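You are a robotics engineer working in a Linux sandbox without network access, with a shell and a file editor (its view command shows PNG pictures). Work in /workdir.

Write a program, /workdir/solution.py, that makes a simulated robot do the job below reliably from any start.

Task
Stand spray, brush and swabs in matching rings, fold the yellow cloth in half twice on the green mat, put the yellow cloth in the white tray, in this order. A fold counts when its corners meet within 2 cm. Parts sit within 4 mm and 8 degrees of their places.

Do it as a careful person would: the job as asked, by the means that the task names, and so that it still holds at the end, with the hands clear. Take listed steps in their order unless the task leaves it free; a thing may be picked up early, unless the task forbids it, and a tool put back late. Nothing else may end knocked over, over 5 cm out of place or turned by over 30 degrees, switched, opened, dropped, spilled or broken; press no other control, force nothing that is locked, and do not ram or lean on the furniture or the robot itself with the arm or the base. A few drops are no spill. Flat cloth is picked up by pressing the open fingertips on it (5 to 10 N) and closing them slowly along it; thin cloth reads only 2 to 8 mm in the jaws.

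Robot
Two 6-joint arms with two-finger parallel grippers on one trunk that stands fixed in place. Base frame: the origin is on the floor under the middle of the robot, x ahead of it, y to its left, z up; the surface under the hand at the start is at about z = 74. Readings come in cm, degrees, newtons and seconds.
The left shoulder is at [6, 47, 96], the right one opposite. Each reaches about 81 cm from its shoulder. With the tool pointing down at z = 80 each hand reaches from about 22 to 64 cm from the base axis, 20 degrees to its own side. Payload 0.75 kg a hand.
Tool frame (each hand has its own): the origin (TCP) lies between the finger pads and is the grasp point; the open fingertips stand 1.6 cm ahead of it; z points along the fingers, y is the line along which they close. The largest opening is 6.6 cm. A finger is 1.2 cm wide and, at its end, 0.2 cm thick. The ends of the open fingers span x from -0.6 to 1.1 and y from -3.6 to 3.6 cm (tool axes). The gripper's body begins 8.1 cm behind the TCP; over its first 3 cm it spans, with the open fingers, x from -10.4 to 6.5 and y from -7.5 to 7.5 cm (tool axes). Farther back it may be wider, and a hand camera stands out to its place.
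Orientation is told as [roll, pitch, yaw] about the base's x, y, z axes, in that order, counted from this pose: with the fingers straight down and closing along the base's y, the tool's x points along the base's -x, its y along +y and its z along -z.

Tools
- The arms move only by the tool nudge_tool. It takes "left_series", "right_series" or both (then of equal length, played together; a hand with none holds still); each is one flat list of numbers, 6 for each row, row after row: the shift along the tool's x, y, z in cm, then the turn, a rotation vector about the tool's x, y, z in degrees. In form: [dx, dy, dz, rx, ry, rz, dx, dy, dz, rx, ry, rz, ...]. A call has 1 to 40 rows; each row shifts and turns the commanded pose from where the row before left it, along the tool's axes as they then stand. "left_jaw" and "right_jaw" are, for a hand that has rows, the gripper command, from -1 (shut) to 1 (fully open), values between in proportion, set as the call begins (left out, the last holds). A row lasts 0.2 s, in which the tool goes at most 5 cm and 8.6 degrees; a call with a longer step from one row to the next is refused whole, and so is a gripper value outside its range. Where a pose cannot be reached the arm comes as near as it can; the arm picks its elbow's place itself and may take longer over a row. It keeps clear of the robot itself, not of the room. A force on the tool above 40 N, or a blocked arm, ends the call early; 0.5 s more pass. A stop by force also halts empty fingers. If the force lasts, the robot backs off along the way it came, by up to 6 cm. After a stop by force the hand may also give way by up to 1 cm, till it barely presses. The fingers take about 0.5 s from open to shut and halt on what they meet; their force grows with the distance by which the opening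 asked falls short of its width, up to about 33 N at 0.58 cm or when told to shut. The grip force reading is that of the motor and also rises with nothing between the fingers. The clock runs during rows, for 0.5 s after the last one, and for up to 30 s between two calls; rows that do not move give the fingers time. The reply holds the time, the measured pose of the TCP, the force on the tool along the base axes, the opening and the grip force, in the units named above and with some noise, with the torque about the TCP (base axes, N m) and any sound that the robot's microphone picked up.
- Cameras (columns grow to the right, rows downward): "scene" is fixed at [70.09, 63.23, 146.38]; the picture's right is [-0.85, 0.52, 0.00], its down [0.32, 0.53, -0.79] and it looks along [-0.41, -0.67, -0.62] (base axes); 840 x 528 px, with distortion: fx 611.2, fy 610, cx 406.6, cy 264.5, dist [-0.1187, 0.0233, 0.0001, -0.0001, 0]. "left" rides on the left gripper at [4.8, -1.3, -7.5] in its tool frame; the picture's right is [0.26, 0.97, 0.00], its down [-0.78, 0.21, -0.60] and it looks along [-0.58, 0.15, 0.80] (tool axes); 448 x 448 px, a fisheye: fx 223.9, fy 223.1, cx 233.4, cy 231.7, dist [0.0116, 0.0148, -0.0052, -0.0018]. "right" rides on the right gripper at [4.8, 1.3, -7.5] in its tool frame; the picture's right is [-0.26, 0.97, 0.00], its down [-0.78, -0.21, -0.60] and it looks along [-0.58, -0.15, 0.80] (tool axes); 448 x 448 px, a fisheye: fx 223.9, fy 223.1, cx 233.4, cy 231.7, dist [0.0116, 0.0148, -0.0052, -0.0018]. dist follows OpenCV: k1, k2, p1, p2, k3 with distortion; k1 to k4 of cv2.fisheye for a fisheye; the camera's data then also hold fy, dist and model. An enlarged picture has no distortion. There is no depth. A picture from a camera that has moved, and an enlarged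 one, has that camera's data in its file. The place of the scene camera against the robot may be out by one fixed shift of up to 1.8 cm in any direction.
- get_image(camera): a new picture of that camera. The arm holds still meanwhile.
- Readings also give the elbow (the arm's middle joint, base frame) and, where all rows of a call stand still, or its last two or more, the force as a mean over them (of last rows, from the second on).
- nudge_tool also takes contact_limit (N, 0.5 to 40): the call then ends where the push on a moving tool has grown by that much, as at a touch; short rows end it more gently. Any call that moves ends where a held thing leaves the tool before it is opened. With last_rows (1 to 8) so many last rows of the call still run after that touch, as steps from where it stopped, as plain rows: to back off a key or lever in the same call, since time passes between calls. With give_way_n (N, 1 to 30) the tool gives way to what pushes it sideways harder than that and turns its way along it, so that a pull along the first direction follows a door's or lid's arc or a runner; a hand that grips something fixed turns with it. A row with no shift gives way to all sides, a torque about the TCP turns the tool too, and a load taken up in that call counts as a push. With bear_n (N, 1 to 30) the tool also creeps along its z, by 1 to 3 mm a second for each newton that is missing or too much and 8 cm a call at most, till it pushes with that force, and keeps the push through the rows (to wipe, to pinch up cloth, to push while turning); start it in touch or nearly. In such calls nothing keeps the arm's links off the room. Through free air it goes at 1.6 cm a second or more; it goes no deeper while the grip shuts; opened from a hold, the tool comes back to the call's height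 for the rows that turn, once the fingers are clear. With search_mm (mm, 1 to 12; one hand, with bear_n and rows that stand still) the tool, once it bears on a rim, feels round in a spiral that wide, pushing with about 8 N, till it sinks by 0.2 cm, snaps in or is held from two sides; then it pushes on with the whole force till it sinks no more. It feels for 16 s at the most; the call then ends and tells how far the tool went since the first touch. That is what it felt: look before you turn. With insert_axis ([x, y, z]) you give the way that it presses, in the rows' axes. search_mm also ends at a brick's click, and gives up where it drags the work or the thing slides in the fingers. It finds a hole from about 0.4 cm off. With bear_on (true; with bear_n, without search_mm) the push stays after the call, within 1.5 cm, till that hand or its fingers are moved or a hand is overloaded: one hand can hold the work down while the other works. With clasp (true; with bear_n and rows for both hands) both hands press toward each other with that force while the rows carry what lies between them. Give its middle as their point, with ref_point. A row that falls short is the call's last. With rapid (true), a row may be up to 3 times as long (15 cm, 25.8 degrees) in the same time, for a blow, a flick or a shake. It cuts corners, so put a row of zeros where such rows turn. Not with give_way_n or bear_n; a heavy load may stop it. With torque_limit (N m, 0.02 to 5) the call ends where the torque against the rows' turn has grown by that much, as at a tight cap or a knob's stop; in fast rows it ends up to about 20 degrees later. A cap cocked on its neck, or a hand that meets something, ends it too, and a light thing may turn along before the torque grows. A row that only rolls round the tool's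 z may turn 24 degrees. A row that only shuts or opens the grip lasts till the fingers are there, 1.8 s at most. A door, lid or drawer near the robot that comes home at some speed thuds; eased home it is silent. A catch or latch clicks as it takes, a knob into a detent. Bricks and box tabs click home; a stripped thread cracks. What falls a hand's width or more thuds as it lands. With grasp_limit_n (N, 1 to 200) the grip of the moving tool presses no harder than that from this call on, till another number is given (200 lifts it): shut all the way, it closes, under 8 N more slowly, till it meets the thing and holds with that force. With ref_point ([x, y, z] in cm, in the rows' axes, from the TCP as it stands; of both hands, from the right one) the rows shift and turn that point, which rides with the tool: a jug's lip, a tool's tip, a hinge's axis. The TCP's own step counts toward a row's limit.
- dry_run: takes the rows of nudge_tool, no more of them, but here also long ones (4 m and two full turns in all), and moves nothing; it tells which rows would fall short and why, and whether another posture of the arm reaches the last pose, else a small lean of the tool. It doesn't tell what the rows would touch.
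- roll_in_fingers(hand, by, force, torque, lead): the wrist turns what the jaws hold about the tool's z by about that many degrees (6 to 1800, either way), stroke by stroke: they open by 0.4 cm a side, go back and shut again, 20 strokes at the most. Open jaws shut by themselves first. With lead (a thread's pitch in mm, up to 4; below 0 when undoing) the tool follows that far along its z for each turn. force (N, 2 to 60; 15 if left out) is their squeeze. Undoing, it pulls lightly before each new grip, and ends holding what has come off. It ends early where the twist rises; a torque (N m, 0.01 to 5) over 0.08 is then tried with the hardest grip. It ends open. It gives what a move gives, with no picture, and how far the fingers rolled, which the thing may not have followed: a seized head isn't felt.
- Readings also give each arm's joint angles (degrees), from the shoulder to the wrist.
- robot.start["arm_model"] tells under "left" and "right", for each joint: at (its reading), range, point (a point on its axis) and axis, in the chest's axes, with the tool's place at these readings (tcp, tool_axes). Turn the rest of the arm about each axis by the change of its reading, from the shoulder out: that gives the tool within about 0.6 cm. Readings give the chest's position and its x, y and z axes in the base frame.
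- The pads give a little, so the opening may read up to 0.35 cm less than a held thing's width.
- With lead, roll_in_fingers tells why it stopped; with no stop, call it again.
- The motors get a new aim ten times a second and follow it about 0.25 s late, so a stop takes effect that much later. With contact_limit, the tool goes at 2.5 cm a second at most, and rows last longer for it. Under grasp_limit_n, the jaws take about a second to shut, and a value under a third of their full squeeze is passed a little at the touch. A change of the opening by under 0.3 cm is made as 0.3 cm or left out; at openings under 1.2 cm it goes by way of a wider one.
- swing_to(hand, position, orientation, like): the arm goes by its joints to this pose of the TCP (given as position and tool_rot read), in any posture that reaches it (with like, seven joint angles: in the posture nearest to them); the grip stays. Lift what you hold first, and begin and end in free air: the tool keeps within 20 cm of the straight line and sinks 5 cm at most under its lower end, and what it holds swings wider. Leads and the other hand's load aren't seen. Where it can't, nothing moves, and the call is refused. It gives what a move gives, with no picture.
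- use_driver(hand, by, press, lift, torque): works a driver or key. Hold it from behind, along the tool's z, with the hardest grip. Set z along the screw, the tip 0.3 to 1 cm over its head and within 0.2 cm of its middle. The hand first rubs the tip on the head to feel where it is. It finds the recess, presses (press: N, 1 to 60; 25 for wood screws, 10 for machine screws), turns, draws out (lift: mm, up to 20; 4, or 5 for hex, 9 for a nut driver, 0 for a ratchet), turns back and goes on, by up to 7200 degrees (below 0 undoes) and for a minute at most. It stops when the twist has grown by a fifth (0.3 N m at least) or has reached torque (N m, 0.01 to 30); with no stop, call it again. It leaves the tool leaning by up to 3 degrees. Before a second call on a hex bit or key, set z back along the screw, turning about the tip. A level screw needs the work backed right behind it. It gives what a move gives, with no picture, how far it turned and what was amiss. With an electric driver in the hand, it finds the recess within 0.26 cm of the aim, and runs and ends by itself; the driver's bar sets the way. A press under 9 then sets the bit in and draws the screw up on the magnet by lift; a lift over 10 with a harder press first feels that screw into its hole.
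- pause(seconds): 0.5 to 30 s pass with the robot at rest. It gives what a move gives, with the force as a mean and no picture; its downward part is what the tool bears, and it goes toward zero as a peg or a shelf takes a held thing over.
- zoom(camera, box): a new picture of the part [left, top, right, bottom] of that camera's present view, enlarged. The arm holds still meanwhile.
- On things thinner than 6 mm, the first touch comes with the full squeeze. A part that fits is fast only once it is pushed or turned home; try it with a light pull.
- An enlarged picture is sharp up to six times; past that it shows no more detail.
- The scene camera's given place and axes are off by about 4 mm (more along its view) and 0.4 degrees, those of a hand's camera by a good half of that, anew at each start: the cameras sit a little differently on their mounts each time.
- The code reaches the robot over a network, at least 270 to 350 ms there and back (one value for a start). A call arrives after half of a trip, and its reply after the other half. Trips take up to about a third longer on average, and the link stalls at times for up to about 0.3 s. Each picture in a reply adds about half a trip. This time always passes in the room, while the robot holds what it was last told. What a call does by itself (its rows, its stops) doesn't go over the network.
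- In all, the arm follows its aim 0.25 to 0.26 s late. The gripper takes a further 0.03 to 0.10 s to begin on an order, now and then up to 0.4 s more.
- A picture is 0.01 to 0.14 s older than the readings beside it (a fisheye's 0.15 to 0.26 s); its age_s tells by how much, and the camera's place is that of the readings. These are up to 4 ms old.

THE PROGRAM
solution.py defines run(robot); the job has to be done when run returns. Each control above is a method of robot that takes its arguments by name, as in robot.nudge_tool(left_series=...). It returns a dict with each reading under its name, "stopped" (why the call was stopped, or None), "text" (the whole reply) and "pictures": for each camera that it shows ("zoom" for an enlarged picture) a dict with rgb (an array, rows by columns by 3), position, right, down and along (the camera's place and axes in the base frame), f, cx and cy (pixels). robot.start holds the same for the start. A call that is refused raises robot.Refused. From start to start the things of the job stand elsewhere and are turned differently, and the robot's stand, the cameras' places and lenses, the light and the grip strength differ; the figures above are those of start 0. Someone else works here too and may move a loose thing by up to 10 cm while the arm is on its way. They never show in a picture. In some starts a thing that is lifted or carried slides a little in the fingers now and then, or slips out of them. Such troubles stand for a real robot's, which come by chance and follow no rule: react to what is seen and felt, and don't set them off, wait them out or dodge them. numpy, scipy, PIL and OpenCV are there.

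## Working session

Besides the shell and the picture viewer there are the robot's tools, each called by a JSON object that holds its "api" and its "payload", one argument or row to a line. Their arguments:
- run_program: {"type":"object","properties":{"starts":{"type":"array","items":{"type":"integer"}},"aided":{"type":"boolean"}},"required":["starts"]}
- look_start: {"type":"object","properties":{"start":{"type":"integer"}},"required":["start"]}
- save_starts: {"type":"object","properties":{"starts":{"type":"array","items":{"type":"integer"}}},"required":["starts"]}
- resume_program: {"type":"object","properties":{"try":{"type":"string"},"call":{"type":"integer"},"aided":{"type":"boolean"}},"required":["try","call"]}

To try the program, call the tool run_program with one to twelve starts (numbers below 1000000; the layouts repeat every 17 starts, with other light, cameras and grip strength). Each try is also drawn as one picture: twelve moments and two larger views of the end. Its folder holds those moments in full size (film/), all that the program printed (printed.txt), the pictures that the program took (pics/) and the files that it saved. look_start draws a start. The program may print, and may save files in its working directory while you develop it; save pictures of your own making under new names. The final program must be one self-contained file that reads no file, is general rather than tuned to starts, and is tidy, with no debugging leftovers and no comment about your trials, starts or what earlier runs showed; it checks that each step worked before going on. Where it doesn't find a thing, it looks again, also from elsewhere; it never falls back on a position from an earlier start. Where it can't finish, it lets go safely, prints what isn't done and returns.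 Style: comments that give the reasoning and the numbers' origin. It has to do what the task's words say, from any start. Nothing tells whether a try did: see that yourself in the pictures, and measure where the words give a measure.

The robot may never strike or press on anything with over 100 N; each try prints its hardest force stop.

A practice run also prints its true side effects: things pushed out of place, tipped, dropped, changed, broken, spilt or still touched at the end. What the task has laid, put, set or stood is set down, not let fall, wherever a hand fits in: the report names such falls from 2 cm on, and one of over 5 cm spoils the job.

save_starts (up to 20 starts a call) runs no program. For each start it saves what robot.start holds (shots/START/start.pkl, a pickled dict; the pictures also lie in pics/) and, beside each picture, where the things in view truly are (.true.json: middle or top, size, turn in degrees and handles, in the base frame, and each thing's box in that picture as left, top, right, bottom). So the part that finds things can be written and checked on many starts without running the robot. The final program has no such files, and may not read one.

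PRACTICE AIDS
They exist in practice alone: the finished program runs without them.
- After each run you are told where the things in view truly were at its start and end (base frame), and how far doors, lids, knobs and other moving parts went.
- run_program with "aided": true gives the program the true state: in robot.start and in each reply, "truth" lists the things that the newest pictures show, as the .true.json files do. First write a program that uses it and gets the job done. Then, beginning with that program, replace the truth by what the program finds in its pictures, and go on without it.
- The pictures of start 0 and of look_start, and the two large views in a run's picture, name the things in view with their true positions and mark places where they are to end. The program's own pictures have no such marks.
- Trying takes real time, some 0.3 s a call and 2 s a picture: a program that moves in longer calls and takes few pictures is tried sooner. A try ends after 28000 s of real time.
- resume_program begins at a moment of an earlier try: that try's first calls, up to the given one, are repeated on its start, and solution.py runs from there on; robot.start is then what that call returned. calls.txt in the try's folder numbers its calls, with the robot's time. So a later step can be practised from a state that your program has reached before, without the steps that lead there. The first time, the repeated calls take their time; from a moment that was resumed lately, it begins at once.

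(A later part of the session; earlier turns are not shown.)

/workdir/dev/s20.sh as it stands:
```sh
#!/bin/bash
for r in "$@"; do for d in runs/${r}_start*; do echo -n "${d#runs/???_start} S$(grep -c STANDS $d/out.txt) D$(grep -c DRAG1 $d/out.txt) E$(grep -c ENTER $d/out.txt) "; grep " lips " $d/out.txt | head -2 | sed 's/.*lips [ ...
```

```bash
cd /workdir; cat src/h_fold.py
```

```text
def CORNERS(rig, look=True):  # dbg
    if look and LOG.truth: rig.look()  # dbg
    return np.array(TRUE('yellow cloth')) if LOG.truth else np.zeros((4, 3))  # dbg
def STACK(rig, tag, a, look=True):  # dbg
    k = CORNERS(rig, look)[[0, 3, 2, 1]]; d = (k - k[0]) @ np.array([a, np.cross(a, UP), UP]).T  # dbg
    P(tag, 'a', d[1:, 0].round(1), 'b', d[1:, 1].round(1), 'z', d[2:, 2].round(1), 'max %.1f' % max(length(p - q) for p in k for q in k), 'c0', k[0]); return d  # dbg
# ---------------------------------------------------------------- folding the cloth and putting it away

HALF_CLOTH = 16.15   # the cloth is 32.3 cm square
MEET, UNSURE = 2.0, 0.2   # the task's measure for the corners of a fold, and how well the pictures tell it
# The first nip is made this far beyond the middle line. The top layer then ends short, where its corners
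# show against the bottom layer and it can be drawn exactly to its place; a long one would hide it.
OFF_MIDDLE = 1.45   # from 1.0 to 1.9 the ridge rises alike, and leaves the top layer 2.7 cm short (measured)
NIP = 4.4            # from 3.8 cm apart the fingers may raise no ridge, from 5 cm one beside their middle
# The first fold's top layer is aimed LEAD to the left, and SLACK short at its right end. Drawn any farther, it
# would turn the spine up there, and the pinch for the second fold could miss the inner layer.
LEAD, SLACK = 0.6, 0.4
INNER = 0.75   # the inner layer takes the shorter way round the second crease, and ends so far beyond the outer one
DRIFT = 0.45   # the half that is swung round draws the corner under it toward the robot by this much (measured)
# The swung half is let go this much short. An edge that curls up in the air falls out by up to 1.6 cm, and
# a stroke can draw a layer on but not push it back.
RESERVE = 0.7
SWING_END = MAT_TOP + 3.3   # the tips' height at the end of the second fold: over the ridge that the first nip left


class Folder(Fingers):
    def see(self, layers):
        """The cloth's outline, from both hands' cameras and the scene camera, nearer or higher if need be."""
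        bench, rig = self.bench, self.rig
        for ahead, height in ((-5 if layers > 1 else -11, 20), (-14, 28), (2, 24)):
            bench.travel({hand: hand.within_reach((bench.mat.middle + [ahead, 15 * hand.side, height], tool_axes(0)))
                          for hand in rig.hands}, jaws={hand: 0 for hand in rig.hands}, step=4.0)
            views = [bench.locate(hand) for hand in rig.hands] + [rig.look()]
            outline = cloth_outline(views, bench.mat, MAT_TOP + layers * LAYER)
            if outline is not None:
                LOG.keep('see', *views); P('SEE', layers, Sheet(outline).size, Sheet(outline).middle[:2], round(bearing(Sheet(outline).away), 1))  # dbg
                return Sheet(outline), views
        raise Trouble("the yellow cloth was not found")

    def watch(self, hand, corner, side):
        """Post a hand's camera over a far corner and a little outside it, from where the layers' edges show."""
        self.bench.travel({hand: hand.within_reach((corner + [5, 6 * side, 16], tool_axes(0)))},
                          jaws={hand: 0}, step=4.0)
        return self.bench.locate(hand)

    # ---- The first fold. The far corners lie at the end of the arms' reach, so the cloth is taken by its
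    # middle line instead: it hangs in two halves, and is laid down toward the robot.

    def nip_stance(self, hand, corners, rim):
        """The stance across the middle of a side edge, as near to that edge as the things in the tray allow."""
        along = unit(corners[1] - corners[0])
        out, middle = np.cross(UP, along) * hand.side, corners.mean(0) + along * OFF_MIDDLE
        middle = middle + along * V['bias'][int(hand.side < 0)]  # dbg
        for inset in np.arange(1.3, 5, 0.3):
            spot = middle + out * ((rim - middle) @ out - inset) - along * NIP / 2
            t = Touch(hand, at_height(spot, MAT_TOP + LAYER), along, -90 * hand.side, 8)   # the task's 5 to 10 N
            room = clearance(t.pose(t.middle(NIP), t.axes), NIP, self.bench.obstacles())
            if room > 1.3:
                break
        P('  stance', hand.name, round(inset, 1), round(room, 1), t.lean)  # dbg
        return t

    def nip(self, sheet, hands, height):
        """Nip the cloth at the side edges of some hands, after a look from a height. Returns the touches that hold it."""
        sides = [[0, 3] if hand.side > 0 else [1, 2] for hand in hands]
        rims = [sheet.rim(sheet.corners[side].mean(0), sheet.left * hand.side) for hand, side in zip(hands, sides)]
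        stances = list(map(self.nip_stance, hands, sheet.corners[sides, :], rims))
        # From right above the nip, the near corners would lie at the very rim of the pictures.
        views = self.hover(stances, NIP, UP * height - sheet.away * 2.5, shut=True)
        touches = []
        for hand, side, rim, view in zip(hands, sides, rims, views):
            corners = [outermost(view, sheet.corners[k], sum(sheet.normals[k]), 2.0) for k in side]
            LOG.keep('hover1_' + hand.name, view)  # dbg
            rim = rim_in(view, rim, sheet.left * hand.side, 1.5)
            if rim is None or corners[0] is None or corners[1] is None:   # the cloth isn't where it was seen
                P('UNSEEN', hand.name, rim, corners)  # dbg
                return []
            touches.append(self.nip_stance(hand, np.array(corners) - tips_error(view, hand.pose), rim))
        self.press(touches, NIP)
        self.gather(touches)
        self.lift(touches, 1.5)
        for t in touches: P('NIP', t.hand.name, NIP, round(V['bias'][int(t.hand.side < 0)] + t.miss, 2), t.hand.opening)  # dbg
        return [t for t in touches if t.holds]

    def take_by_the_middle(self):
        """The touches of the left and the right hand. One that has caught the cloth waits while the other tries again."""
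        held = []
        for height in (7, 7, 9, 7, 11, 9):
            if not held:
                sheet, _ = self.see(1)
            held += self.nip(sheet, [hand for hand in self.rig.hands if hand not in hands_of(held)], height)
            V['bias'] = V['bias'] * 0  # dbg
            if len(held) == 2:
                return sorted(held, key=lambda t: -t.hand.side)
        raise Trouble("the cloth could not be picked up by its middle")

    def first_fold(self):
        mat = self.bench.mat
        touches = self.take_by_the_middle()
        away, left = heading(mat.yaw), heading(mat.yaw + 90)
        start = {t: t.point for t in touches}
        middle, span = sum(start.values()) / 2, level(start[touches[0]] - start[touches[1]])
        yaw = wrap(bearing(left) - bearing(span))
        # The tips come down 1.5 cm within the mat's near edge, and as far to the right as lets a leaning finger
        # clear the tray's corner: there the right hand can follow all of the second fold.
        laid = mat.middle - away * 19.3 - left * np.clip(mat.middle[1] - 1, 0, 1.9) + UP * 0.6
        # The longer half hangs 15.5 cm below the tips. Setting out 5 cm beyond that draws both halves out straight.
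        hung = laid + away * (15.5 + 5.0) + UP * (15.5 + 2)

        def lifted(t, share):
            return at_height(start[t], start[t][2] + share * (hung - start[t])[2]), t.axes

        def carried(t, share):
            rotation = turn(UP * yaw * share)
            point = middle + (hung - middle) * share + rotation @ span * t.hand.side / 2
            return at_height(point, hung[2]), rotation @ t.axes

        def lowered(t, share):
            point = hung + level(laid - hung) * share + UP * (laid - hung)[2] * share ** 1.4
            return point + left * length(span) / 2 * t.hand.side, turn(UP * yaw) @ t.axes

        self.follow(touches, lifted, np.linspace(0.2, 1, 5))
        self.follow(touches, carried, np.linspace(0.2, 1, 5), 1.5)
        self.follow(touches, lowered, np.linspace(0, 1, 13)[1:])
        P('LAID', [t.hand.opening for t in touches])  # dbg
        self.let_go(touches)

    def lips(self, sheet, hand, wide, mind_spine):
        """The top corner at a hand's end of the first fold, and the spine there. None if the corner doesn't show.

        Also returns how far that corner lies within the outline's side, and how far beyond the bottom layer.
        """
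        out, away, corner = sheet.left * hand.side, sheet.away, sheet.corners[3 if hand.side > 0 else 2]
        close = self.rig.enlarge(hand, self.watch(hand, corner, hand.side), [corner - out - away * 2.5], 7)
        top = top_corner(close, corner - away * 1.5, out, away)
        LOG.image(close.rgb, 'lip'); LOG.keep('lip_' + hand.name, close, corner=corner, out=out, away=away)  # dbg
        if top is None:
            P('  lips', hand.name, None)  # dbg
            return None

        def rim(view, point, way):
            seen = rim_in(view, sheet.rim(point, way), way, 1.5)
            return sheet.rim(point, way) if seen is None else seen

        within, short = ((rim(close, top - other * 2, way) - top) @ way for way, other in ((out, away), (away, out)))
        # A top layer that is too long hides the bottom one, but it makes the fold wider by half of its excess.
        # The nip's ridge takes up some 1.3 cm of that excess, and a width within 0.5 cm of right tells nothing.
        lip, spine = (rim(wide, corner - out * 3.5 - away * 8, way) for way in (away, -away))
        excess = 2 * ((lip - spine) @ away - HALF_CLOTH - 0.1)   # the crease bulges by 0.1 cm
        c = CORNERS(self.rig); k = 3 if hand.side > 0 else 2; P('  lips', hand.name, (np.array([sheet.left, sheet.away]) @ (c[k] - c[3 - k])).round(1), np.round([within, short, excess, 2 * ((top - spine) @ away - HALF_CLOTH)], 1))  # dbg
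        if mind_spine and hand.side < 0 and short < 1.0 and excess < -1.2:   # turned up, it makes the fold look narrow
            P('STANDS')  # dbg
            return top, spine, within, 0.1
        return top, spine, within, SLACK * (hand.side < 0) - short if short > 0.45 else (excess + 1.3) * (excess > 1.0)

    def square_up(self):
        """Check the first fold, and slide its top layer to rights. Returns the cloth as it then lies."""
        for rounds_left in range(7, -1, -1):
            sheet, views = self.see(2)
            # A spine that two strokes haven't laid flat stays as it is: the corners matter more.
            ends = [self.lips(sheet, hand, view, rounds_left > 4) for hand, view in zip(self.rig.hands, views)]
            if None in ends:
                continue
            tops, spines, within, beyond = zip(*ends)
            # The cloth is no true square: folded straight, its top layer lies about 0.75 cm to the right.
            miss = LEAD - (within[1] - within[0])
            good = -0.7 < min(beyond) and max(beyond) <= 0 and abs(miss) < 0.65
            if good or (rounds_left < 3 and max(np.hypot(beyond, miss)) < 1.5):
                return sheet
            # The cloth buckles ahead of a finger, so it is always drawn from the side that it is to go to.
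            if max(beyond) > 0:
                # Too far back does no harm: a layer that falls short can be drawn exactly to its place.
                strokes = {hand: (spine + sheet.away * (excess + 2.5), -sheet.away * (excess + 1))
                           for hand, spine, excess in zip(self.rig.hands, spines, beyond) if excess > 0}
            else:
                # Drawn sideways, the layer also turns, so that its leading corner loses a third of the way.
                turned = miss - 0.5 * (beyond[0] - beyond[1])
                strokes = {hand: (top - (sheet.left * hand.side + sheet.away) * 3,
                                  sheet.left * miss + sheet.away * (max(turned * hand.side, 0) / 3 - excess))
                           for hand, top, excess in zip(self.rig.hands, tops, beyond)}
            P('DRAG1', *[h.name[0] + str((np.array([sheet.left, sheet.away]) @ s[1]).round(1)) for h, s in strokes.items()])  # dbg
            self.drag(strokes, MAT_TOP + 2 * LAYER)
        raise Trouble("the corners of the first fold don't meet")

    # ---- The second fold. The right hand takes the right end of the spine, where it gets both layers. It
    # turns that corner over along a diagonal, and then swings it round to the left end of the spine, so that
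    # the crease rolls on to the middle line and the free corners follow, drawn out flat.

    def pinch(self, hand, find_rim, rim, out, layers, depth, roll, force):
        """Pinch all layers at a folded edge: one fingertip pins them, the other sweeps in over the mat.

        Returns the touch; None if the edge isn't where it was seen, or wasn't caught.
        """
        z = MAT_TOP + layers * LAYER * 0.8
        opening = (depth + 1.2) / np.cos(np.radians(roll))   # the outer tip lands 1.2 cm beside the cloth
        t = Touch(hand, at_height(rim - out * depth, z), out, 0, force, roll)
        view, = self.hover([t], opening)
        seen = find_rim(view)
        LOG.keep('hover_' + hand.name, view); P('  rim', None if seen is None else (seen - rim)[:2])  # dbg
        if seen is None:
            return None
        t.spot = at_height(seen - out * depth, z)
        self.press([t], opening)
        self.sweep([t], opening)
        self.lift([t], 1.0)
        P('PINCHED', t.lean, hand.opening, 'd %.1f' % ((seen - t.spot) @ out))  # dbg
        return t if t.holds else None

    def second_fold(self):
        rig = self.rig
        for _ in range(4):
            sheet = self.square_up()
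            a, b = sheet.left, sheet.away
            spine = sheet.rim(sheet.middle, -b)
            left_end, right_end = (spine + a * ((sheet.rim(spine + b * 4, way) - spine) @ a) for way in (a, -a))
            out = -unit(a + b)

            def corner(view):
                """Where the two edges cross, less the 0.5 cm by which the cloth is rounded off there."""
                side, near = rim_in(view, right_end + b * 3.5, -a, 2.5), rim_in(view, right_end + a * 3.5, -b, 2.5)
                return None if side is None or near is None else side + b * ((near - side) @ b) - out * 0.5

            whole = self.watch(rig.left, sheet.corners[3], 1)
            bottom = outermost(rig.enlarge(rig.left, whole, [sheet.corners[3]], 6), sheet.corners[3], a + b, 2.0)
            c0 = CORNERS(rig)  # dbg
            # A steep roll gets the outer finger under the corner, so that it doesn't draw the bottom layer in.
            t = bottom is not None and self.pinch(rig.right, corner, right_end - out * 0.5, out, 2, 1.8, 30, 4)
            c = CORNERS(rig) - c0; P('SHEAR', (1.8, 2, 30, 4), (np.array([a, b]) @ c[1]).round(1), (np.array([a, b]) @ c[2]).round(1), (np.array([a, b]) @ (c0[2] - c0[1])).round(1))  # dbg
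            if t:
                break
        else:
            raise Trouble("the cloth could not be gripped for the second fold")

        self.steer(t, self.swing(t, level(left_end + right_end) / 2, a, b), whole, bottom, a, b)
        if not t.holds:
            raise Trouble("the cloth slipped out of the fingers in the second fold")
        self.shift([t], UP * (MAT_TOP + 1.8 - t.point[2]), 0.5)
        self.let_go([t])
        self.bench.park(rig.right)
        self.even_up(bottom, a, b)

    def swing(self, t, hinge, a, b):
        """Turn the gripped corner over and swing it round the middle of the spine. Returns the hand's last axes."""
        grip, low, high = level(t.spot), t.point[2], MAT_TOP + 2.3   # the tips keep the pinched corner over the cloth

        def image(angle):
            """The grip mirrored in a crease at an angle to the middle line, with slack at first and a pull at last."""
            normal = turn(-UP * angle) @ a
            return grip + normal * (2 * (hinge - grip) @ normal + np.interp(angle, [0, 45], [0.8, -1.0]))

        def over(t, x):
            share = (1 - np.cos(np.pi * x)) / 2
            height = low + (high - low) * share + 6 * np.sin(np.pi * x)
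            return grip + (image(45) - grip) * share + UP * height, t.rolled(t.roll * (1 - share), share)

        def swung(t, angle):
            height = high + (SWING_END - high) * smooth_step((20 - angle) / 14)
            # The lean that reach asks for would hold the free corner up in the air; this tilt lets it down.
            tilt = turn(a * 18 * smooth_step((40 - angle) / 25))
            return image(angle) + UP * height, tilt @ turn(UP * (90 - 2 * angle)) @ t.rolled(0, 1)

        # The top half lands up to 4 degrees ahead of the hand, and can be drawn on but not pushed back.
        self.follow([t], over, np.linspace(0.05, 1, 20))
        self.follow([t], swung, np.linspace(43, 5.5, 20))
        return swung(t, 5.5)[1]

    def steer(self, t, axes, whole, bottom, a, b):
        """Draw the held half on till its corners lie on the bottom one, as the left hand's camera shows them."""
        skew = 0
        for _ in range(8):
            corners = self.stack_corners(self.rig.left, whole, bottom - a, a, b)
            if corners is None:
                break
            top, leftmost, farthest = (corner - bottom for corner in corners)
            # A pinch that took more of the outer layer lets the inner one peep out at the far side. That one
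            # can't be moved afterwards but the top one can, so then it is the inner corner that is placed.
            if farthest @ b > 0.25:
                skew = (farthest - top) @ b
            further = max(skew - 0.5, 0)
            # The two upper corners are to lie on either side of the two lower ones, of which one has drifted.
            inner = leftmost @ a if leftmost @ a > 0.35 else top @ a + max(INNER - further, 0)
            short, beyond = -(top @ a + inner) / 2 - RESERVE, top @ b + further + DRIFT
            P('  top', np.round([top @ a, top @ b, leftmost @ a, skew], 1))  # dbg
            if short < 0.5 and abs(beyond) < 0.5:
                break
            # The corner goes up to 1.6 times as far as the hand. The top half pivots at the crease's far
            # end: what the corner lies too far away, a turn takes back.
            short, beyond = np.clip(short, 0, 3), np.clip(beyond, -2, 2)
            axes = turn(-UP * np.degrees(0.6 * beyond / HALF_CLOTH)) @ axes
            goal = at_height(t.point + 0.6 * (a * short - (a + b) * beyond), SWING_END)
            self.rig.move({t.hand: [t.within_reach(goal, axes)]}, step=0.5, hold=1)

    def stack_corners(self, hand, whole, guess, a, b):
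        """Of the twice folded cloth's corners, the top one and those farthest out along a and b; or None."""
        for guess in (guess, guess - a * 4 + b * 2):   # the second is where a top half ends that lags
            close = self.rig.enlarge(hand, whole, [guess], 6.5)
            top = top_corner(close, guess, a, b)
            LOG.keep('top', close, bottom=guess + a); LOG.image(close.rgb, 'top'); STACK(self.rig, 'TOP', a)  # dbg
            if top is not None:
                outer = [outermost(close, top + way * 2.5, way + (a + b), 5.0) for way in (a, b)]
                if outer[0] is not None and outer[1] is not None:
                    return top, *outer
        return None

    def gape(self, hand, corner, a, b):
        """The top one of the four corners, and how far apart they lie."""
        for aside in (0, 0.5, 1.0, 1.5):
            corners = self.stack_corners(hand, self.watch(hand, corner + (a + b) * aside, 1), corner - a, a, b)
            if corners is not None:
                top, *outer = corners
                way = max((other - top for other in outer), key=length); P('EVEN', np.round([way @ a, way @ b, max(length(way) - 0.15, length(outer[0] - outer[1]))], 1))  # dbg
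                # An edge's shadow begins 0.15 cm within it.
                return top, max(length(outer - top).max() - 0.15, length(outer[0] - outer[1]))
        raise Trouble("the four corners of the cloth were not seen")

    def even_up(self, bottom, a, b):
        """Draw the top corner out to the bottom one, and check that all four meet."""
        for rounds_left in range(3, -1, -1):
            top, apart = self.gape(self.rig.left, bottom, a, b)
            # A stroke can only draw outward. It takes the two middle layers along by half of its length or more.
            short = sum(way * max((bottom - top) @ way, 0) for way in (a, b))
            if length(short) < 0.8 or not rounds_left:   # the way to the tray may set the top corner back by 0.9 cm
                break
            self.drag({self.rig.left: (top - (a + b) * 2.7, short)}, bottom[2] + 2 * LAYER)
        if apart > MEET + UNSURE:
            raise Trouble("the corners of the second fold don't meet")

    # ---- Into the tray. A folded cloth that hangs falls open, so it is drawn by its last fold, which holds
    # all four layers: along the mat, over the tray's wall and down into the well.

    def put_in_tray(self):
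        bench, rig, hand = self.bench, self.rig, self.rig.right
        # A steep roll gets the outer finger under the stack, so that no layer is drawn in more than the others.
        # If that catches nothing, the grip goes deeper and flatter.
        for depth, roll, force in ((1.3, 40, 4), (1.6, 30, 5), (2.0, 20, 6), (2.4, 12, 7), (2.9, 10, 7)):
            sheet, _ = self.see(4)
            if np.abs(sheet.size - HALF_CLOTH).max() > 4:   # the corners' 2 cm, and the creases' bulges
                raise Trouble("the cloth doesn't lie folded into a quarter")
            bench.park(rig.left)
            bench.find_tray()
            out, extent = -sheet.left, (sheet.outline - sheet.middle) @ sheet.away
            rim = sheet.rim(sheet.middle + sheet.away * (extent.max() + extent.min()) / 2, out)
            t = self.pinch(hand, lambda view: rim_in(view, rim, out, 2.0), rim, out, 4, depth, roll, force)
            if t is None:
                continue
            STACK(rig, 'GRIPPED', -out)  # dbg
            self.draw_in(t)
            self.let_go([t])
            a, b = heading(bench.tray.yaw + 90), heading(bench.tray.yaw)
            STACK(rig, 'TRAY', a)  # dbg
            if LOG.truth: P('well', (np.array(LOG.truth['yellow cloth']['centre']) - bench.tray.well)[:2], 'top', LOG.truth['yellow cloth']['top_z'], 'tray moved', (np.array(TRUE('white tray')[0]) - bench.tray.middle)[:2])  # dbg
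            if self.lies_in_well():
                corner = at_height(bench.tray.well + (a + b) * HALF_CLOTH / 2, TRAY_FLOOR + 2 * LAYER)
                if self.gape(hand, corner, a, b)[1] > MEET + UNSURE:
                    raise Trouble("the corners of the cloth have come apart on the way to the tray")
                return
        raise Trouble("the folded cloth could not be laid in the tray")

    def draw_in(self, t):
        tray = self.bench.tray
        onward = heading(tray.yaw - 90)
        end = at_height(tray.well + onward * 6.4, TRAY_FLOOR + 1.0)   # half the folded cloth, less what is gripped
        # The cloth trails its grip like a cart whose axle lies 11 cm behind. That point is led along a smooth
        # curve; the hand keeps ahead of it along the tangent. The last 16 cm, over the well, are straight.
        trail, straight, landing = 11, 16, 5
        first, last = level(t.spot - t.out * trail), level(end - onward * (trail + straight))
        third = length(last - first) / 3
        knots = np.array([first, first + t.out * third, last - onward * third, last])

        def axes(way, share):
            """The roll goes over to -12 degrees, which keeps the outer finger off the tray's far wall."""
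            return turn(UP * wrap(bearing(way) - bearing(t.out))) @ t.rolled(t.roll * (1 - share) - 12 * share, share)

        def drawn(t, x):
            weights = np.array([(1 - x) ** 2, 2 * x * (1 - x), x * x])
            way = unit(weights @ np.diff(knots, axis=0))
            point = weights @ (knots[:3] + x * np.diff(knots, axis=0))
            return at_height(point + way * trail, MAT_TOP + 3 + 4 * smooth_step(x / 0.9)), axes(way, x)

        def landed(t, rest):
            share = max(1 - rest / landing, 0)
            return end - onward * rest + UP * (MAT_TOP + 7 - end[2]) * (1 - share ** 1.4), axes(onward, 1)

        self.follow([t], drawn, np.linspace(0, 1, 17), 1.0)
        self.follow([t], landed, np.arange(straight)[::-1], 1.2)

    def lies_in_well(self):
        """Whether the middle of the well is covered, and no cloth hangs out over its walls."""
        bench, hand, tray = self.bench, self.rig.right, self.bench.tray
        bench.travel({hand: (at_height(tray.well, TABLE + 20), tool_axes(0))}, jaws={hand: 0})
        views = [bench.locate(hand), self.rig.look()]
        grid = table_grid(tray.well, WELL_SIZE / 2 + 3, 0.5)
        off_middle = np.abs((grid - tray.well) @ turn(UP * tray.yaw))[:, :2].max(1)
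        shares = []
        for points in (grid[off_middle < 6] + UP, grid[off_middle > WELL_SIZE / 2 + 1.5] + UP * 2):
            shown = np.array([view.shows(points) for view in views])
            yellow = np.array([is_yellow(view.colours(points)) for view in views])
            shares.append((yellow & shown).any(0).mean())
        P('IN WELL', np.round(shares, 2)); LOG.keep('well', *views, well=tray.well, yaw=tray.yaw)  # dbg
        return shares[0] > 0.8 and shares[1] < 0.03
```

```bash
cd /workdir; for s in 100188 100199 100192; do echo == $s; grep -E "SEE|NIP|LAID|lips|STANDS|DRAG1|dragged|rim |PINCHED|SHEAR|TOP|top |EVEN|GRIPPED|TRAY|IN WELL|Trouble" runs/092_start$s/out.txt | cut -c1-190; ls runs/092_start$s | grep -E "lip" | tr '\n' ' '; done
```

```text
== 100188
#96 t=167 SEE 1 [33.  32.4] [49.01  7.82] 0.0
#104 t=191 NIP left 4.4 -0.04 0.21
#104 t=191 NIP right 4.4 -0.05 0.21
#107 t=204 LAID [0.21, 0.21]
#116 t=218 SEE 2 [17.08 31.99] [35.46  6.52] 0.9
#120 t=222   lips left [-0.8 -2.8] [-1.   2.7  0.5 -3.8]
#124 t=226   lips right [-0.8 -2.4] [-0.   2.5  2.1 -2.7]
#124 t=226 DRAG1 l[-0.4  2.7] r[-0.4  2.1]
#130 t=240   dragged [-0.4 -0.1] [-0.7  0.5]
#131 t=242   dragged [ 0.1 -0.1] [-0.   0.1]
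#136 t=247 SEE 2 [16.4 32.2] [36.11  6.27] 0.0
#140 t=251   lips left [-1.3  0. ] [-0.   0.2 -1.  -1. ]
#144 t=255   lips right [-1.  -0.4] [ 0.1  0.4 -0.7 -1.1]
#150 t=265   rim [-0.15  0.05]
#158 t=280 PINCHED -24 0.28 d 2.1
#159 t=280 SHEAR (1.8, 2, 30, 4) [-0.1 -0.2] [-0.2 -0.2] [-1.  -0.4]
#163 t=292 TOP a [-1.3 -2.5 -4.1] b [0.  2.2 2.2] z [1.  0.4] max 4.7 c0 [43.8 23.5 74.3]
#163 t=292   top [-4.1  2.3 -0.  -0.1]
#166 t=296 TOP a [-1.1 -0.8 -2.5] b [-0.2  0.7  1. ] z [0.7 0.4] max 2.7 c0 [43.8 23.5 74.3]
#166 t=296   top [-2.5  1.1 -0.  -0.3]
#169 t=299 TOP a [-1.1  0.8 -0.8] b [-0.3 -0.6 -0.3] z [0.7 0.4] max 2.0 c0 [43.8 23.5 74.3]
#169 t=299   top [-1.  -0.1  0.7 -0.3]
#180 t=317 TOP a [-1.1  0.9 -0.8] b [-0.3 -0.7 -0.3] z [0.1 0.4] max 2.0 c0 [43.8 23.5 74.3]
#180 t=317 EVEN [ 1.8 -0.6  1.7]
#185 t=329   dragged [-0.2 -0.7]
#186 t=330   dragged [-0.1 -0.1]
#191 t=335 TOP a [-1.1  1.5 -0. ] b [-0.3 -0.7 -0.2] z [0.  0.3] max 2.6 c0 [43.8 23.5 74.3]
#191 t=335 EVEN [ 1.4 -0.7  1.5]
#195 t=340 SEE 4 [16.42 16.98] [36.51 15.82] 1.8
#201 t=354   rim [-0.01  0.4 ]
#211 t=370 PINCHED 0 0.42 d 1.3
#212 t=370 GRIPPED a [-1.1  1.4 -0.1] b [-0.3 -0.7 -0.2] z [0.1 0.3] max 2.5 c0 [43.8 23.5 74.3]
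#220 t=392 TRAY a [-1.1  1.4 -0.1] b [-0.4 -0.6 -0. ] z [0.1 0.3] max 2.5 c0 [ 46.4 -16.7  74.5]
#220 t=392 well [-0.9   0.64] top 77.4 tray moved [-0.   -0.39]
#223 t=395 IN WELL [1. 0.]
#227 t=399 TOP a [-1.1  1.4 -0.1] b [-0.4 -0.6 -0. ] z [0.1 0.3] max 2.5 c0 [ 46.4 -16.7  74.5]
#227 t=399 EVEN [ 1.4 -0.7  1.4]
dbg_119_lip.png dbg_123_lip.png dbg_139_lip.png dbg_143_lip.png keep_119_lip_left.pkl keep_123_lip_right.pkl keep_139_lip_left.pkl keep_143_lip_right.pkl == 100199
#98 t=168 SEE 1 [32.93 32.69] [45.76  9.53] -0.4
#106 t=192 NIP left 4.4 -0.12 0.26
#106 t=192 NIP right 4.4 0.11 0.22
#109 t=205 LAID [0.26, 0.22]
#118 t=218 SEE 2 [17.06 31.69] [34.91  5.98] -1.6
#122 t=222   lips left [-0.8 -2.7] [-1.3  2.6  0.2 -4. ]
#126 t=226   lips right [-0.8 -1.9] [ 0.1  2.   0.8 -3. ]
#126 t=226 DRAG1 l[-0.8  2.6] r[-0.8  1.7]
#132 t=240   dragged [-0.4  0.1] [-0.5  0.2]
#133 t=242   dragged [ 0.1 -0. ] [-0.  0.]
#138 t=247 SEE 2 [16.53 32.42] [35.56  5.78] -2.8
#142 t=251   lips left [-1.4 -0.1] [-0.1  0.3 -0.9 -1.4]
#146 t=255   lips right [-1.4 -0.2] [ 0.1  0.4 -1.  -1.5]
#152 t=265   rim [-0.24  0.11]
#160 t=278 PINCHED -24 0.26 d 2.2
#161 t=278 SHEAR (1.8, 2, 30, 4) [-0.  -0.1] [-0.  -0.1] [-1.4 -0.2]
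#165 t=290 TOP a [-1.4 -2.8 -4.7] b [-0.1  2.4  2.3] z [0.3 0.1] max 5.2 c0 [44.  23.1 74.3]
#165 t=290   top [-4.8  2.4  0.   0.1]
#168 t=294 TOP a [-1.3 -1.  -2.9] b [-0.3  0.8  0.9] z [0.4 0.4] max 3.0 c0 [44.  23.1 74.3]
#168 t=294   top [-3.   1.   0.  -0.1]
#171 t=297 TOP a [-1.2  0.1 -1.8] b [-0.4 -0.2 -0.1] z [0.6 0.5] max 1.9 c0 [44.  23.1 74.3]
#171 t=297   top [-2.  -0.1  0.1 -0.1]
#174 t=299 TOP a [-1.1  0.9 -0.9] b [-0.4 -0.5 -0.5] z [0.6 0.5] max 2.0 c0 [44.  23.1 74.3]
#174 t=299   top [-1.1 -0.5  0.8 -0.1]
#185 t=321 TOP a [-1.2  1.1 -0.8] b [-0.5 -0.7 -0.6] z [0.  0.5] max 2.3 c0 [44.  23.1 74.3]
#185 t=321 EVEN [ 2.  -0.2  1.9]
#190 t=334   dragged [-0.4 -0.7]
#191 t=335   dragged [-0.  -0.2]
#192 t=336   dragged [0. 0.]
#197 t=341 TOP a [-1.1  1.4 -0.1] b [-0.5 -0.6  0.1] z [0.1 0.3] max 2.5 c0 [44.  23.1 74.3]
#197 t=341 EVEN [ 1.5 -0.9  1.6]
#201 t=346 SEE 4 [16.45 16.23] [36.16 15.08] -1.0
#207 t=360   rim [0.01 0.37]
#215 t=374 PINCHED 0 0.36 d 1.6
#216 t=374 GRIPPED a [-1.1  1.4 -0.3] b [-0.6 -0.5  0. ] z [0.1 0.3] max 2.5 c0 [44.  23.1 74.3]
#224 t=396 TRAY a [-1.3  0.9 -0.5] b [-0.6 -0.7  0. ] z [0.1 0.3] max 2.2 c0 [ 46.4 -17.3  74.5]
#224 t=396 well [-0.48 -0.57] top 76.8 tray moved [ 0.22 -0.36]
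#227 t=399 IN WELL [1. 0.]
#231 t=403 TOP a [-1.3  0.9 -0.5] b [-0.6 -0.7  0. ] z [0.1 0.3] max 2.2 c0 [ 46.4 -17.3  74.5]
#231 t=403 EVEN [ 1.5 -0.7  1.5]
dbg_121_lip.png dbg_125_lip.png dbg_141_lip.png dbg_145_lip.png keep_121_lip_left.pkl keep_125_lip_right.pkl keep_141_lip_left.pkl keep_145_lip_right.pkl == 100192
#94 t=160 SEE 1 [33.41 32.97] [44.56  7.43] 7.1
#102 t=185 NIP left 4.4 -0.1 0.2
#102 t=185 NIP right 4.4 0.08 0.2
#105 t=198 LAID [0.2, 0.2]
#114 t=211 SEE 2 [17.68 33.13] [35.41  6.43] 1.2
#118 t=215   lips left [-0.8 -2.5] [ 0.6  2.4  0.6 -3.4]
#122 t=220   lips right [-0.8 -2.7] [ 0.1  2.8  2.7 -2.6]
#122 t=220 DRAG1 l[1.1 2.8] r[1.1 2.4]
#128 t=233   dragged [-0.4 -0.4] [-0.7  0. ]
#129 t=234   dragged [0.1 0. ] [-0.1  0.2]
#134 t=240 SEE 2 [16.28 32.69] [37.36  6.78] 3.6
#138 t=243   lips left [ 0.2 -0.4] [ 0.   0.  -6.5 -6. ]
#142 t=248   lips right [ 0.4 -0.4] [ 0.1  0.6 -4.2 -5.1]
#142 t=248 STANDS
#142 t=248 DRAG1 r[-0.  -1.1]
#147 t=260   dragged [ 0.6 -0.1]
#148 t=262   dragged [ 0.2 -0.1]
#149 t=263   dragged [ 0.1 -0.1]
#154 t=268 SEE 2 [16.36 32.65] [37.01  6.73] 2.6
#158 t=272   lips left [ 0.1 -0.5] [ 0.1  0.  -4.7 -4.1]
#162 t=276   lips right [ 0.3 -0.1] [ 0.1  0.1 -2.6 -2.9]
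#162 t=276 STANDS
#162 t=276 DRAG1 r[-0.  -1.1]
#167 t=289   dragged [ 0.9 -0. ]
#168 t=290   dragged [ 0.2 -0.1]
#169 t=291   dragged [ 0.  -0.1]
#174 t=297 SEE 2 [16.01 32.59] [36.86  6.98] 2.5
#178 t=301   lips left [-0.4 -0.6] [ 0.2  0.6 -6.4 -6.8]
#182 t=305   lips right [-0.4 -0.8] [-0.1  0.8 -2.9 -4.3]
#182 t=305 DRAG1 l[0.9 0.9] r[0.9 0.4]
#188 t=318   dragged [-0.5 -0.5] [-0.2 -0.3]
#189 t=319   dragged [0.1 0.2] [0.1 0. ]
#194 t=324 SEE 2 [16.42 32.71] [36.56  6.53] 4.5
#198 t=328   lips left [ 0.6 -0.1] [-0.   0.2 -0.4 -0.5]
#202 t=333   lips right [ 0.6 -0.2] [ 0.5  0.2 -3.4 -4. ]
#208 t=342   rim [0.85 0.07]
#216 t=356 PINCHED -20 0.24 d 2.4
#217 t=356 SHEAR (1.8, 2, 30, 4) [ 0.  -0.1] [0. 0.] [ 0.6 -0.2]
#221 t=367 TOP a [ 0.6 -3.3 -1.9] b [-0.6  1.8  0.5] z [0.2 0.4] max 4.6 c0 [43.7 23.3 74.3]
#221 t=367   top [-2.7  0.7  0.   1.2]
#224 t=370 TOP a [ 0.9 -1.9 -0.6] b [-0.8  0.5 -0.9] z [0.5 0.4] max 3.2 c0 [43.7 23.3 74.3]
#224 t=370   top [-1.5 -0.7  0.3  1.2]
#227 t=373 TOP a [ 0.9 -1.5 -0.3] b [-0.8  0.2 -1.2] z [0.5 0.4] max 2.6 c0 [43.7 23.3 74.3]
#227 t=373   top [-1.1 -1.1  0.3  1.2]
#238 t=394 TOP a [ 0.9 -1.4 -0.3] b [-0.8  0.1 -1.2] z [0.5 0.4] max 2.5 c0 [43.7 23.3 74.3]
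#238 t=394 EVEN [1.4 0.4 1.3]
#243 t=406   dragged [-0.6 -0.5]
#244 t=408   dragged [0.1 0.2]
#249 t=413 TOP a [ 1.3 -0.8  0.4] b [-0.6  0.6 -0.1] z [0.3 0.3] max 2.4 c0 [43.7 23.3 74.3]
#249 t=413 EVEN [-1.2  0.6  2.4]
#249 t=413 Trouble the corners of the second fold don't meet
dbg_117_lip.png dbg_121_lip.png dbg_137_lip.png dbg_141_lip.png dbg_157_lip.png dbg_161_lip.png dbg_177_lip.png dbg_181_lip.png dbg_197_lip.png dbg_201_lip.png keep_117_lip_left.pkl keep_121_lip_right.pkl keep_137_lip_left.pkl keep_141_lip_right.pkl keep_157_lip_left.pkl keep_161_lip_right.pkl keep_177_lip_left.pkl keep_181_lip_right.pkl keep_197_lip_left.pkl keep_201_lip_right.pkl 
```

```bash
cd /workdir; cat src/g_cloth.py; dev/s20.sh 092
```

```text
# ---------------------------------------------------------------- seeing the cloth

LAYER = 0.2   # the cloth's thickness


def is_cloth(view, points):
    """Red against blue tells the cloth (0.28 and more) from mat and tray (under 0.05), also in the shade."""
    red, _, blue = np.moveaxis(view.colours(points), -1, 0)
    return (red - blue) / (red + blue + 20) > 0.13


def cloth_outline(views, mat, z):
    """The outline of what is yellow in some view and green in none; None if the mat has no more than a scrap of it."""
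    step, half = 0.2, 36
    grid = table_grid(mat.middle, half, step) + UP * (z - TABLE)
    on_mat, side = mat.holds(grid), round(len(grid) ** 0.5)
    yellow, green = np.zeros((2, len(grid)), bool)
    for view in views:
        colours, shown = view.colours(grid), view.shows(grid)
        hue, found = hsv(colours)[0], is_yellow(colours) & shown
        if (found & on_mat).any():
            # A colour cast can lift the wooden top beside the table to hue 44, but it stays 10 under the cloth.
            yellow |= found & (hue > min(np.median(hue[found & on_mat]) - 9, 46))
        green |= is_green(colours) & shown
    area = (yellow & ~green).reshape(side, side).astype(np.uint8)
    # The rim of that top may pass for yellow too, but only in strips under 2 cm wide.
    area &= cv2.dilate(cv2.morphologyEx(area, cv2.MORPH_OPEN, np.ones((11, 11))), np.ones((7, 7)))
    area = cv2.morphologyEx(area, cv2.MORPH_OPEN, np.ones((3, 3)))
    LOG.image(np.dstack([area * 255, yellow.reshape(side, side) * np.uint8(255), green.reshape(side, side) * np.uint8(100)]).transpose(1, 0, 2)[::-1, ::-1].copy(), 'map')  # dbg
    patches = cv2.connectedComponents(area)[1]
    sizes = np.bincount(patches.ravel(), on_mat & (area.ravel() > 0)) * step ** 2
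    if sizes.max() < 80:
        return None
    patch = (patches == np.argmax(sizes)).astype(np.uint8)
    contour = cv2.findContours(patch, cv2.RETR_EXTERNAL, cv2.CHAIN_APPROX_NONE)[0][0]
    return grid.reshape(side, side, 3)[contour[:, 0, 1], contour[:, 0, 0]]


class Sheet:
    """The cloth as it lies, open or folded: a four-sided figure.

    Its corners are counted from the near left one: near left, near right, far right, far left.
    """

    def __init__(self, outline):
        self.outline = outline
        yaw = (cv2.minAreaRect(outline[:, :2].astype(np.float32))[2] + 45) % 90 - 45
        self.away, self.left = heading(yaw), heading(yaw + 90)
        self.normals = [(a * self.away, b * self.left) for a, b in ((-1, 1), (-1, -1), (1, -1), (1, 1))]
        self.corners = np.array([outline[np.argmax(outline @ (a + b))] for a, b in self.normals])
        self.middle = self.corners.mean(0)
        self.size = np.array([np.ptp(outline @ self.away), np.ptp(outline @ self.left)])

    def rim(self, point, out):
        """Where the outline is crossed, going out from a point."""
        offsets = self.outline - point
        beside = np.abs(offsets @ np.cross(UP, out))
        return point + out * (offsets @ out)[beside < beside.min() + 0.8].max()


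def rim_in(view, guess, out, reach):
    """Where the cloth's outline crosses the line through a guess; None if it doesn't show there."""
    steps = np.arange(-reach, reach, 0.05)
    lines = guess + np.linspace(-1.5, 1.5, 13)[:, None, None] * np.cross(UP, out) + steps[:, None] * out
    # The gloss along a crease can bleach a strip of the cloth, so gaps of up to 1.2 cm are bridged.
    ends = np.argmin(cv2.morphologyEx(is_cloth(view, lines).astype(np.uint8), cv2.MORPH_CLOSE, np.ones((1, 25))), 1)
    seen = (ends > 0) & view.shows(lines[np.arange(len(ends)), ends] + 0.2 * out)
    return guess + out * np.median(steps[ends[seen]]) if seen.sum() > 2 else None


def outermost(view, guess, out, reach):
    """The point of the cloth near a guess that lies farthest in a direction; None if its end doesn't show."""
    points = table_grid(guess, reach, 0.05) + UP * (guess[2] - TABLE)
    side = round(len(points) ** 0.5)
    cloth = cv2.morphologyEx(is_cloth(view, points).reshape(side, side).astype(np.uint8), cv2.MORPH_OPEN, np.ones((4, 4)))
    if not cloth.any():
        return None
    # The floor beyond the table's edge is reddish too: only the patch that lies farthest inward is the cloth.
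    patches = cv2.connectedComponents(cloth)[1].ravel()
    points = points[patches == patches[np.argmin(np.where(patches, points @ out, np.inf))]]
    point = points[np.argmax(points @ out)]
    return point if np.abs(point - guess).max() < reach - 0.15 and view.shows(point + 0.2 * unit(out)) else None


def tips_error(view, pose):
    """How far the shut fingertips, dark on the cloth, lie aside from where a hand's camera is told they are."""
    aside, ahead = np.arange(-1, 1.01, 0.02), np.arange(1.6, -0.4, -0.02)
    light = view.colours(pose[0] + np.stack(np.broadcast_arrays(ahead, aside[:, None], TIP), -1) @ pose[1].T).sum(-1)
    free = (light > 0.4 * (light.max() + light.min())).sum(1)
    return pose[1][:, 1] * np.clip(aside[free <= free.min() + 5].mean(), -0.5, 0.5)


def edge_marks(view, guess, out, along):
    """A map round a guess, and on it marks over 0 where an edge that faces `out` runs for 2.5 cm up to the point.

    An edge on the layer under it shows as a thin shadow, 5 % darker or more; the nap varies by 2 %.
    """
    steps = np.arange(-7.5, 5, 0.05)
    grid = guess + steps[:, None, None] * out + steps[:, None] * along
    light = np.log(view.colours(grid)[..., :2].sum(-1) + 20)
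    cloth = is_cloth(view, grid) & view.shows(grid) & view.shows(grid + 0.5 * (out + along))
    before, earlier = np.roll(light, 4, 0), np.roll(light, 8, 0)
    fall = np.clip(before - light - np.maximum(earlier - before, 0), -0.03, 0.05) * np.roll(cloth, 4, 0)
    # Lines of 50 steps, at slants of up to 16 degrees.
    lines = [cv2.line(np.zeros((31, 51), np.float32), (48, 15), (0, 15 + rise), 1) for rise in range(-14, 15)]
    marks = np.max([cv2.filter2D(fall.astype(np.float32), -1, line / line.sum(), anchor=(50, 15)) for line in lines], 0)
    marks[:10] = marks[:, :50] = 0   # here the rolls and the lines leave the map
    return grid, marks - 0.028


def top_corner(view, guess, a, b):
    """The corner of the top layer, where edges that face a and b meet within 5 cm of a guess; or None.

    The top layer hides all that lies within its corner. So it is the innermost of the corners whose two edges
    run on inward past all the others; a lower corner that peeps out at one side has an edge that ends at it.
    """
    grid, side = edge_marks(view, guess, a, b)
    lip = edge_marks(view, guess, b, a)[1].T
    marks = np.minimum(side, lip)
    count, labels = cv2.connectedComponents((marks > 0).astype(np.uint8))
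    # A true corner's mark reaches 0.02; specks of the nap stay under 0.004.
    corners = [np.average(np.argwhere(labels == k), 0, marks[labels == k]).round().astype(int)
               for k in range(1, count) if marks[labels == k].max() > 0.005]
    if not corners:
        return None
    row, column = np.min(corners, 0)
    whole = [(i, j) for i, j in corners if min(side[i - 8:i + 9, column].max(), lip[row, j - 8:j + 9].max()) > 0]
    return grid[tuple(min(whole or corners, key=sum))]


# ---------------------------------------------------------------- touching the cloth

def smooth_step(x):
    x = np.clip(x, 0, 1)
    return x * x * (3 - 2 * x)


class Touch:
    """A hand's stance on the cloth: one fingertip on `spot`, the other toward `out` from it.

    A positive roll lowers the outer fingertip. Of the two yaws that close along `out`, the nearer to `yaw`
    is taken. Both tips must touch, so the tool may lean only in the plane of its pads: as near to `lean` as the
    arm allows. `force` is what the fingers are to press with, and `shift` the way that they are to slide.
    """

    def __init__(self, hand, spot, out, yaw, force, roll=0.0, shift=np.zeros(3), lean=0):
        self.hand, self.spot, self.out, self.roll, self.force = hand, spot, out, roll, force
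        self.yaw = min((bearing(out) + 90, bearing(out) - 90), key=lambda choice: abs(wrap(choice - yaw)))
        # The soft joints make 8 N from a command some 5 cm under the surface, so that must be in reach too.
        under = -UP * 0.75 * force
        for self.lean in sorted(range(-40, 41, 2), key=lambda choice: abs(choice - lean)) + [lean]:
            self.axes = self.rolled(roll)
            self.tip = np.array([np.clip(0.06 * self.lean, -0.6, 0.6), 0, TIP])   # leaning, a tip stands on its corner
            self.feasible = all(hand.reaches(self.pose(spot + offset, self.axes))
                                for offset in (UP * 5, under, under + shift))
            if self.feasible:
                break

    def rolled(self, roll, share=0.0):
        """The tool's axes at a roll, with a share of the lean taken out."""
        return turn(np.cross(UP, self.out) * roll) @ tool_axes(self.yaw, self.lean * (1 - share))

    def pose(self, point, axes):
        return point - axes @ self.tip, axes

    def within_reach(self, point, axes):
        return self.hand.within_reach(self.pose(point, axes), self.tip)

    def middle(self, opening):
        """Where the middle between the tips belongs at an opening: the inner one on its spot, neither in the mat."""
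        rise, run = opening * np.sin(np.radians(self.roll)), opening * np.cos(np.radians(self.roll))
        return at_height(self.spot + self.out * run / 2, max(self.spot[2], MAT_TOP + rise) - rise / 2)

    @property
    def point(self):
        """The middle between the fingertips."""
        return self.hand.pose[0] + self.hand.pose[1] @ self.tip

    @property
    def holds(self):
        """Cloth in the jaws reads 0.12 or more, empty jaws read 0."""
        return self.hand.opening > 0.07


def hands_of(touches):
    return [touch.hand for touch in touches]


def jaws_of(touches, opening):
    return {touch.hand: opening for touch in touches}


def bearing_down(touches):
    """The options of a call that presses straight down, however the tools lean."""
    return {"bear_n": touches[0].force, "insert_axis": unit(sum(-UP @ t.hand.pose[1] for t in touches)).round(3).tolist()}


class Fingers:
    """The small movements of which all work on the cloth is made, for one hand or for both at once."""

    def __init__(self, bench):
        self.bench, self.rig = bench, bench.rig

    def hover(self, touches, opening, offset=UP * 4.5, shut=False):
        """Bring hands over their spots, and let their cameras tell where they truly are."""
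        self.bench.travel({t.hand: t.pose(t.middle(opening) + offset, t.axes) for t in touches},
                          jaws=jaws_of(touches, 0 if shut else opening))
        return [self.bench.locate(t.hand) for t in touches]

    def press(self, touches, opening):
        """Set the fingertips down. Where they stop tells the hand's height better than its camera did."""
        self.rig.move({t.hand: [t.pose(t.middle(opening) + UP * height, t.axes) for height in (2.5, -0.2)]
                       for t in touches}, step=0.6, pressing=True, jaws=jaws_of(touches, opening))
        self.rig.stay(hands_of(touches), 7, **bearing_down(touches))
        for t in touches:
            miss = t.point - t.middle(opening)
            P('  touch', t.hand.name, t.lean, miss, LOG.calls[-1][t.hand.name]['F'])  # dbg
            if abs(miss[2]) < 1.2:   # farther off, it isn't the flat cloth that has stopped them
                t.hand.correct(-UP * (miss[2] + 0.07), np.eye(3))   # the cloth gives a little
            t.spot = t.spot + level(miss)
            t.miss = miss @ t.out  # dbg

    def gather(self, touches):
        """Shut slowly while pressing, so that the cloth rises between the fingers."""
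        for _ in range(3):   # the call may end early, when the ridge gives way in the jaws
            if not self.rig.stay(hands_of(touches), 14, jaws=jaws_of(touches, 0), grasp_limit_n=7.9,
                                 **bearing_down(touches)):
                break
        self.rig.stay(hands_of(touches), 3, jaws=jaws_of(touches, 0), grasp_limit_n=200)

    def sweep(self, touches, opening):
        """Shut by small steps while the hands follow, so that the inner fingers stay put."""
        for step in [*np.arange(opening - 0.7, 1.15, -0.7), 0]:   # the gripper takes no finer steps under 1.2
            self.rig.push({t.hand: at_height(t.middle(step) - t.point, (t.middle(step) - t.middle(opening))[2])
                           for t in touches}, 2, jaws=jaws_of(touches, step), grasp_limit_n=200,
                          **bearing_down(touches))
            opening = step
        self.rig.stay(hands_of(touches), 3, jaws=jaws_of(touches, 0))

    def stroke_stance(self, hand, spot, shift):
        """The stance for a stroke that keeps the hand's housing clear of the things in the rings; or None."""
        radial, others = bearing(spot - hand.shoulder), self.bench.obstacles()
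        for lean, yaw in product((0, 20, 32), radial + np.array([0, 30, -30, 60, -60, 90, -90])):
            t = Touch(hand, spot, heading(yaw + 90), yaw, 4, shift=shift, lean=lean)
            room = min(clearance(t.pose(point, t.axes), 0, others) for point in (spot, spot + shift))
            if t.feasible and room > 1.8:
                P('  stroke', hand.name, round(yaw - radial), t.lean, round(room, 1))  # dbg
                return t
        return None

    def drag(self, strokes, z):
        """Slide the top layer with shut fingers, by a (spot, shift) for each hand; the layers under it stay."""
        touches = [self.stroke_stance(hand, at_height(spot, z), shift) for hand, (spot, shift) in strokes.items()]
        touches = [t for t in touches if t]
        if not touches:
            return
        self.hover(touches, 0)
        self.press(touches, 0)
        goals = {t: t.point + strokes[t.hand][1] for t in touches}
        for _ in range(3):   # friction keeps a hand up to 0.5 cm behind its command
            rest = {t.hand: level(goal - t.point) for t, goal in goals.items()}
            most = max(way @ unit(strokes[hand][1]) for hand, way in rest.items())
            if most < 0.15:
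                break
            self.rig.push(rest, int(most / 0.5) + 1, **bearing_down(touches))
            P('  dragged', *[(t.point - goals[t])[:2].round(1) for t in touches])  # dbg
        for t in touches:
            t.spot = t.point
        self.lift(touches, 3)

    def lift(self, touches, height):
        """Pressing has crept the command down by an unknown length, so it is taken back until the tips rise."""
        for _ in range(5):
            for t in touches:
                t.hand.goal = t.hand.read
            self.rig.move({t.hand: [raised(t.hand.pose, max(height, 1.0))] for t in touches}, step=1.0)
            touches = [t for t in touches if t.point[2] < t.spot[2] + height / 3]
            if not touches:
                break

    def follow(self, touches, place, shares, step=1.2):
        """Lead the fingertips along place(touch, share) = (point, axes)."""
        return self.rig.move({t.hand: [t.within_reach(*place(t, share)) for share in shares] for t in touches},
                             step=step, hold=1)

    def shift(self, touches, offset, step=1.0, **options):
        self.rig.move({t.hand: [t.within_reach(t.point + offset, t.hand.pose[1])] for t in touches}, step=step, **options)

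    def let_go(self, touches):
        """Open a little, and wide once the tips are over the tray's rim; then feel whether the cloth came along."""
        for _ in range(3):
            for opening, rise in ((2.3, 1.5), (4.5, 4.0)):
                self.rig.stay(hands_of(touches), 3, jaws=jaws_of(touches, opening))
                self.shift(touches, UP * rise)
            self.rig.stay(hands_of(touches), 4, jaws=jaws_of(touches, 0))
            touches = [t for t in touches if t.holds]
            if not touches:
                return
            P('CLINGS')  # dbg
            self.shift(touches, -UP * 5)
        raise Trouble("the cloth clings to the fingers")

    def put_down(self):
        """Lower any cloth that is still in the fingers, and let go of it."""
        touches = [Touch(hand, hand.pose[0], heading(0), 0, 0) for hand in self.rig.hands if 0.07 < hand.opening < 1.0]
        if touches:
            self.shift(touches, UP * min(TRAY_RIM + 0.5 - min(t.point[2] for t in touches), 0))
            self.let_go(touches)


100187 S0 D1 E3 -0.6 -2.6|-0.7 -2.6| [-0.1 -0.4] [ 0.1  0.1 -0.4 -0.5]a [-0.1  0.  -0.1] b [-0.2 -0.3 -0.1]  max 0.5 
100188 S0 D1 E3 -0.8 -2.8|-0.8 -2.4| [-1.  -0.4] [ 0.1  0.4 -0.7 -1.1]a [-1.1  1.4 -0.1] b [-0.4 -0.6 -0. ]  max 2.5 
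100189 S0 D1 E3 -0.9 -2.6|-0.8 -2.4| [-0.1 -0.2] [ 0.1  0.1 -1.  -1. ]a [ 0.3  1.  -0.6] b [-0.6 -0.4  0. ]  max 1.7 
100190 S0 D1 E3 -0.8 -2.6|-0.8 -2.6| [ 0.2 -0.2] [ 0.1  0.2 -1.1 -1.1]a [ 0.3  0.2 -0.1] b [-0.4 -0.3 -0.1]  max 0.6 
100191 S1 D4 E3 -0.7 -3. |-0.7 -2.5| [0.4 0.3] [ 0.2  0.1 -5.3 -5.8]a [0.3 0.3 0.2] b [-0.6  0.1  0. ]  max 0.7 
100192 S2 D4 E3 -0.8 -2.5|-0.8 -2.7| [ 0.6 -0.2] [ 0.5  0.2 -3.4 -4. ]a [ 1.3 -0.8  0.4] b [-0.6  0.6 -0.1]  max 2.4 
100193 S0 D1 E3 -0.8 -2.8|-0.8 -2.7| [ 0.  -0.2] [ 0.1  0.2 -0.9 -0.9]a [-0.  -0.  -0.3] b [-0.9 -0.3  0.1]  max 1.1 
100194 S1 D4 E3 -0.8 -2.9|-0.7 -2.4| [ 0.4 -0.2] [ 0.2  0.2 -0.5 -0.5]a [0.2 0.3 0.1] b [-0.8 -0.4 -0.1]  max 0.8 
100196 S0 D1 E3 -0.7 -2.7|-0.6 -1.9| [-0.1 -0.3] [ 0.1  0.2 -0.6 -0.8]a [-0.1  0.8 -0.4] b [-0.6 -0.6  0. ]  max 1.4 
100198 S1 D3 E3 -0.9 -2.6|-0.9 -2.7| [0.3 0. ] [ 0.1  0.2 -1.6 -2.2]a [ 0.3 -0.1 -0.5] b [-1.  -0.5 -0.5]  max 1.1 
100199 S0 D1 E3 -0.8 -2.7|-0.8 -1.9| [-1.4 -0.2] [ 0.1  0.4 -1.  -1.5]a [-1.3  0.9 -0.5] b [-0.6 -0.7  0. ]  max 2.2 
100201 S0 D1 E3 -0.9 -2.6|-0.8 -2.6| [ 0.2 -0.3] [ 0.1  0.1 -0.7 -0.7]a [-0.1  0.1 -0.2] b [-0.5 -0.2  0.1]  max 0.6 
```

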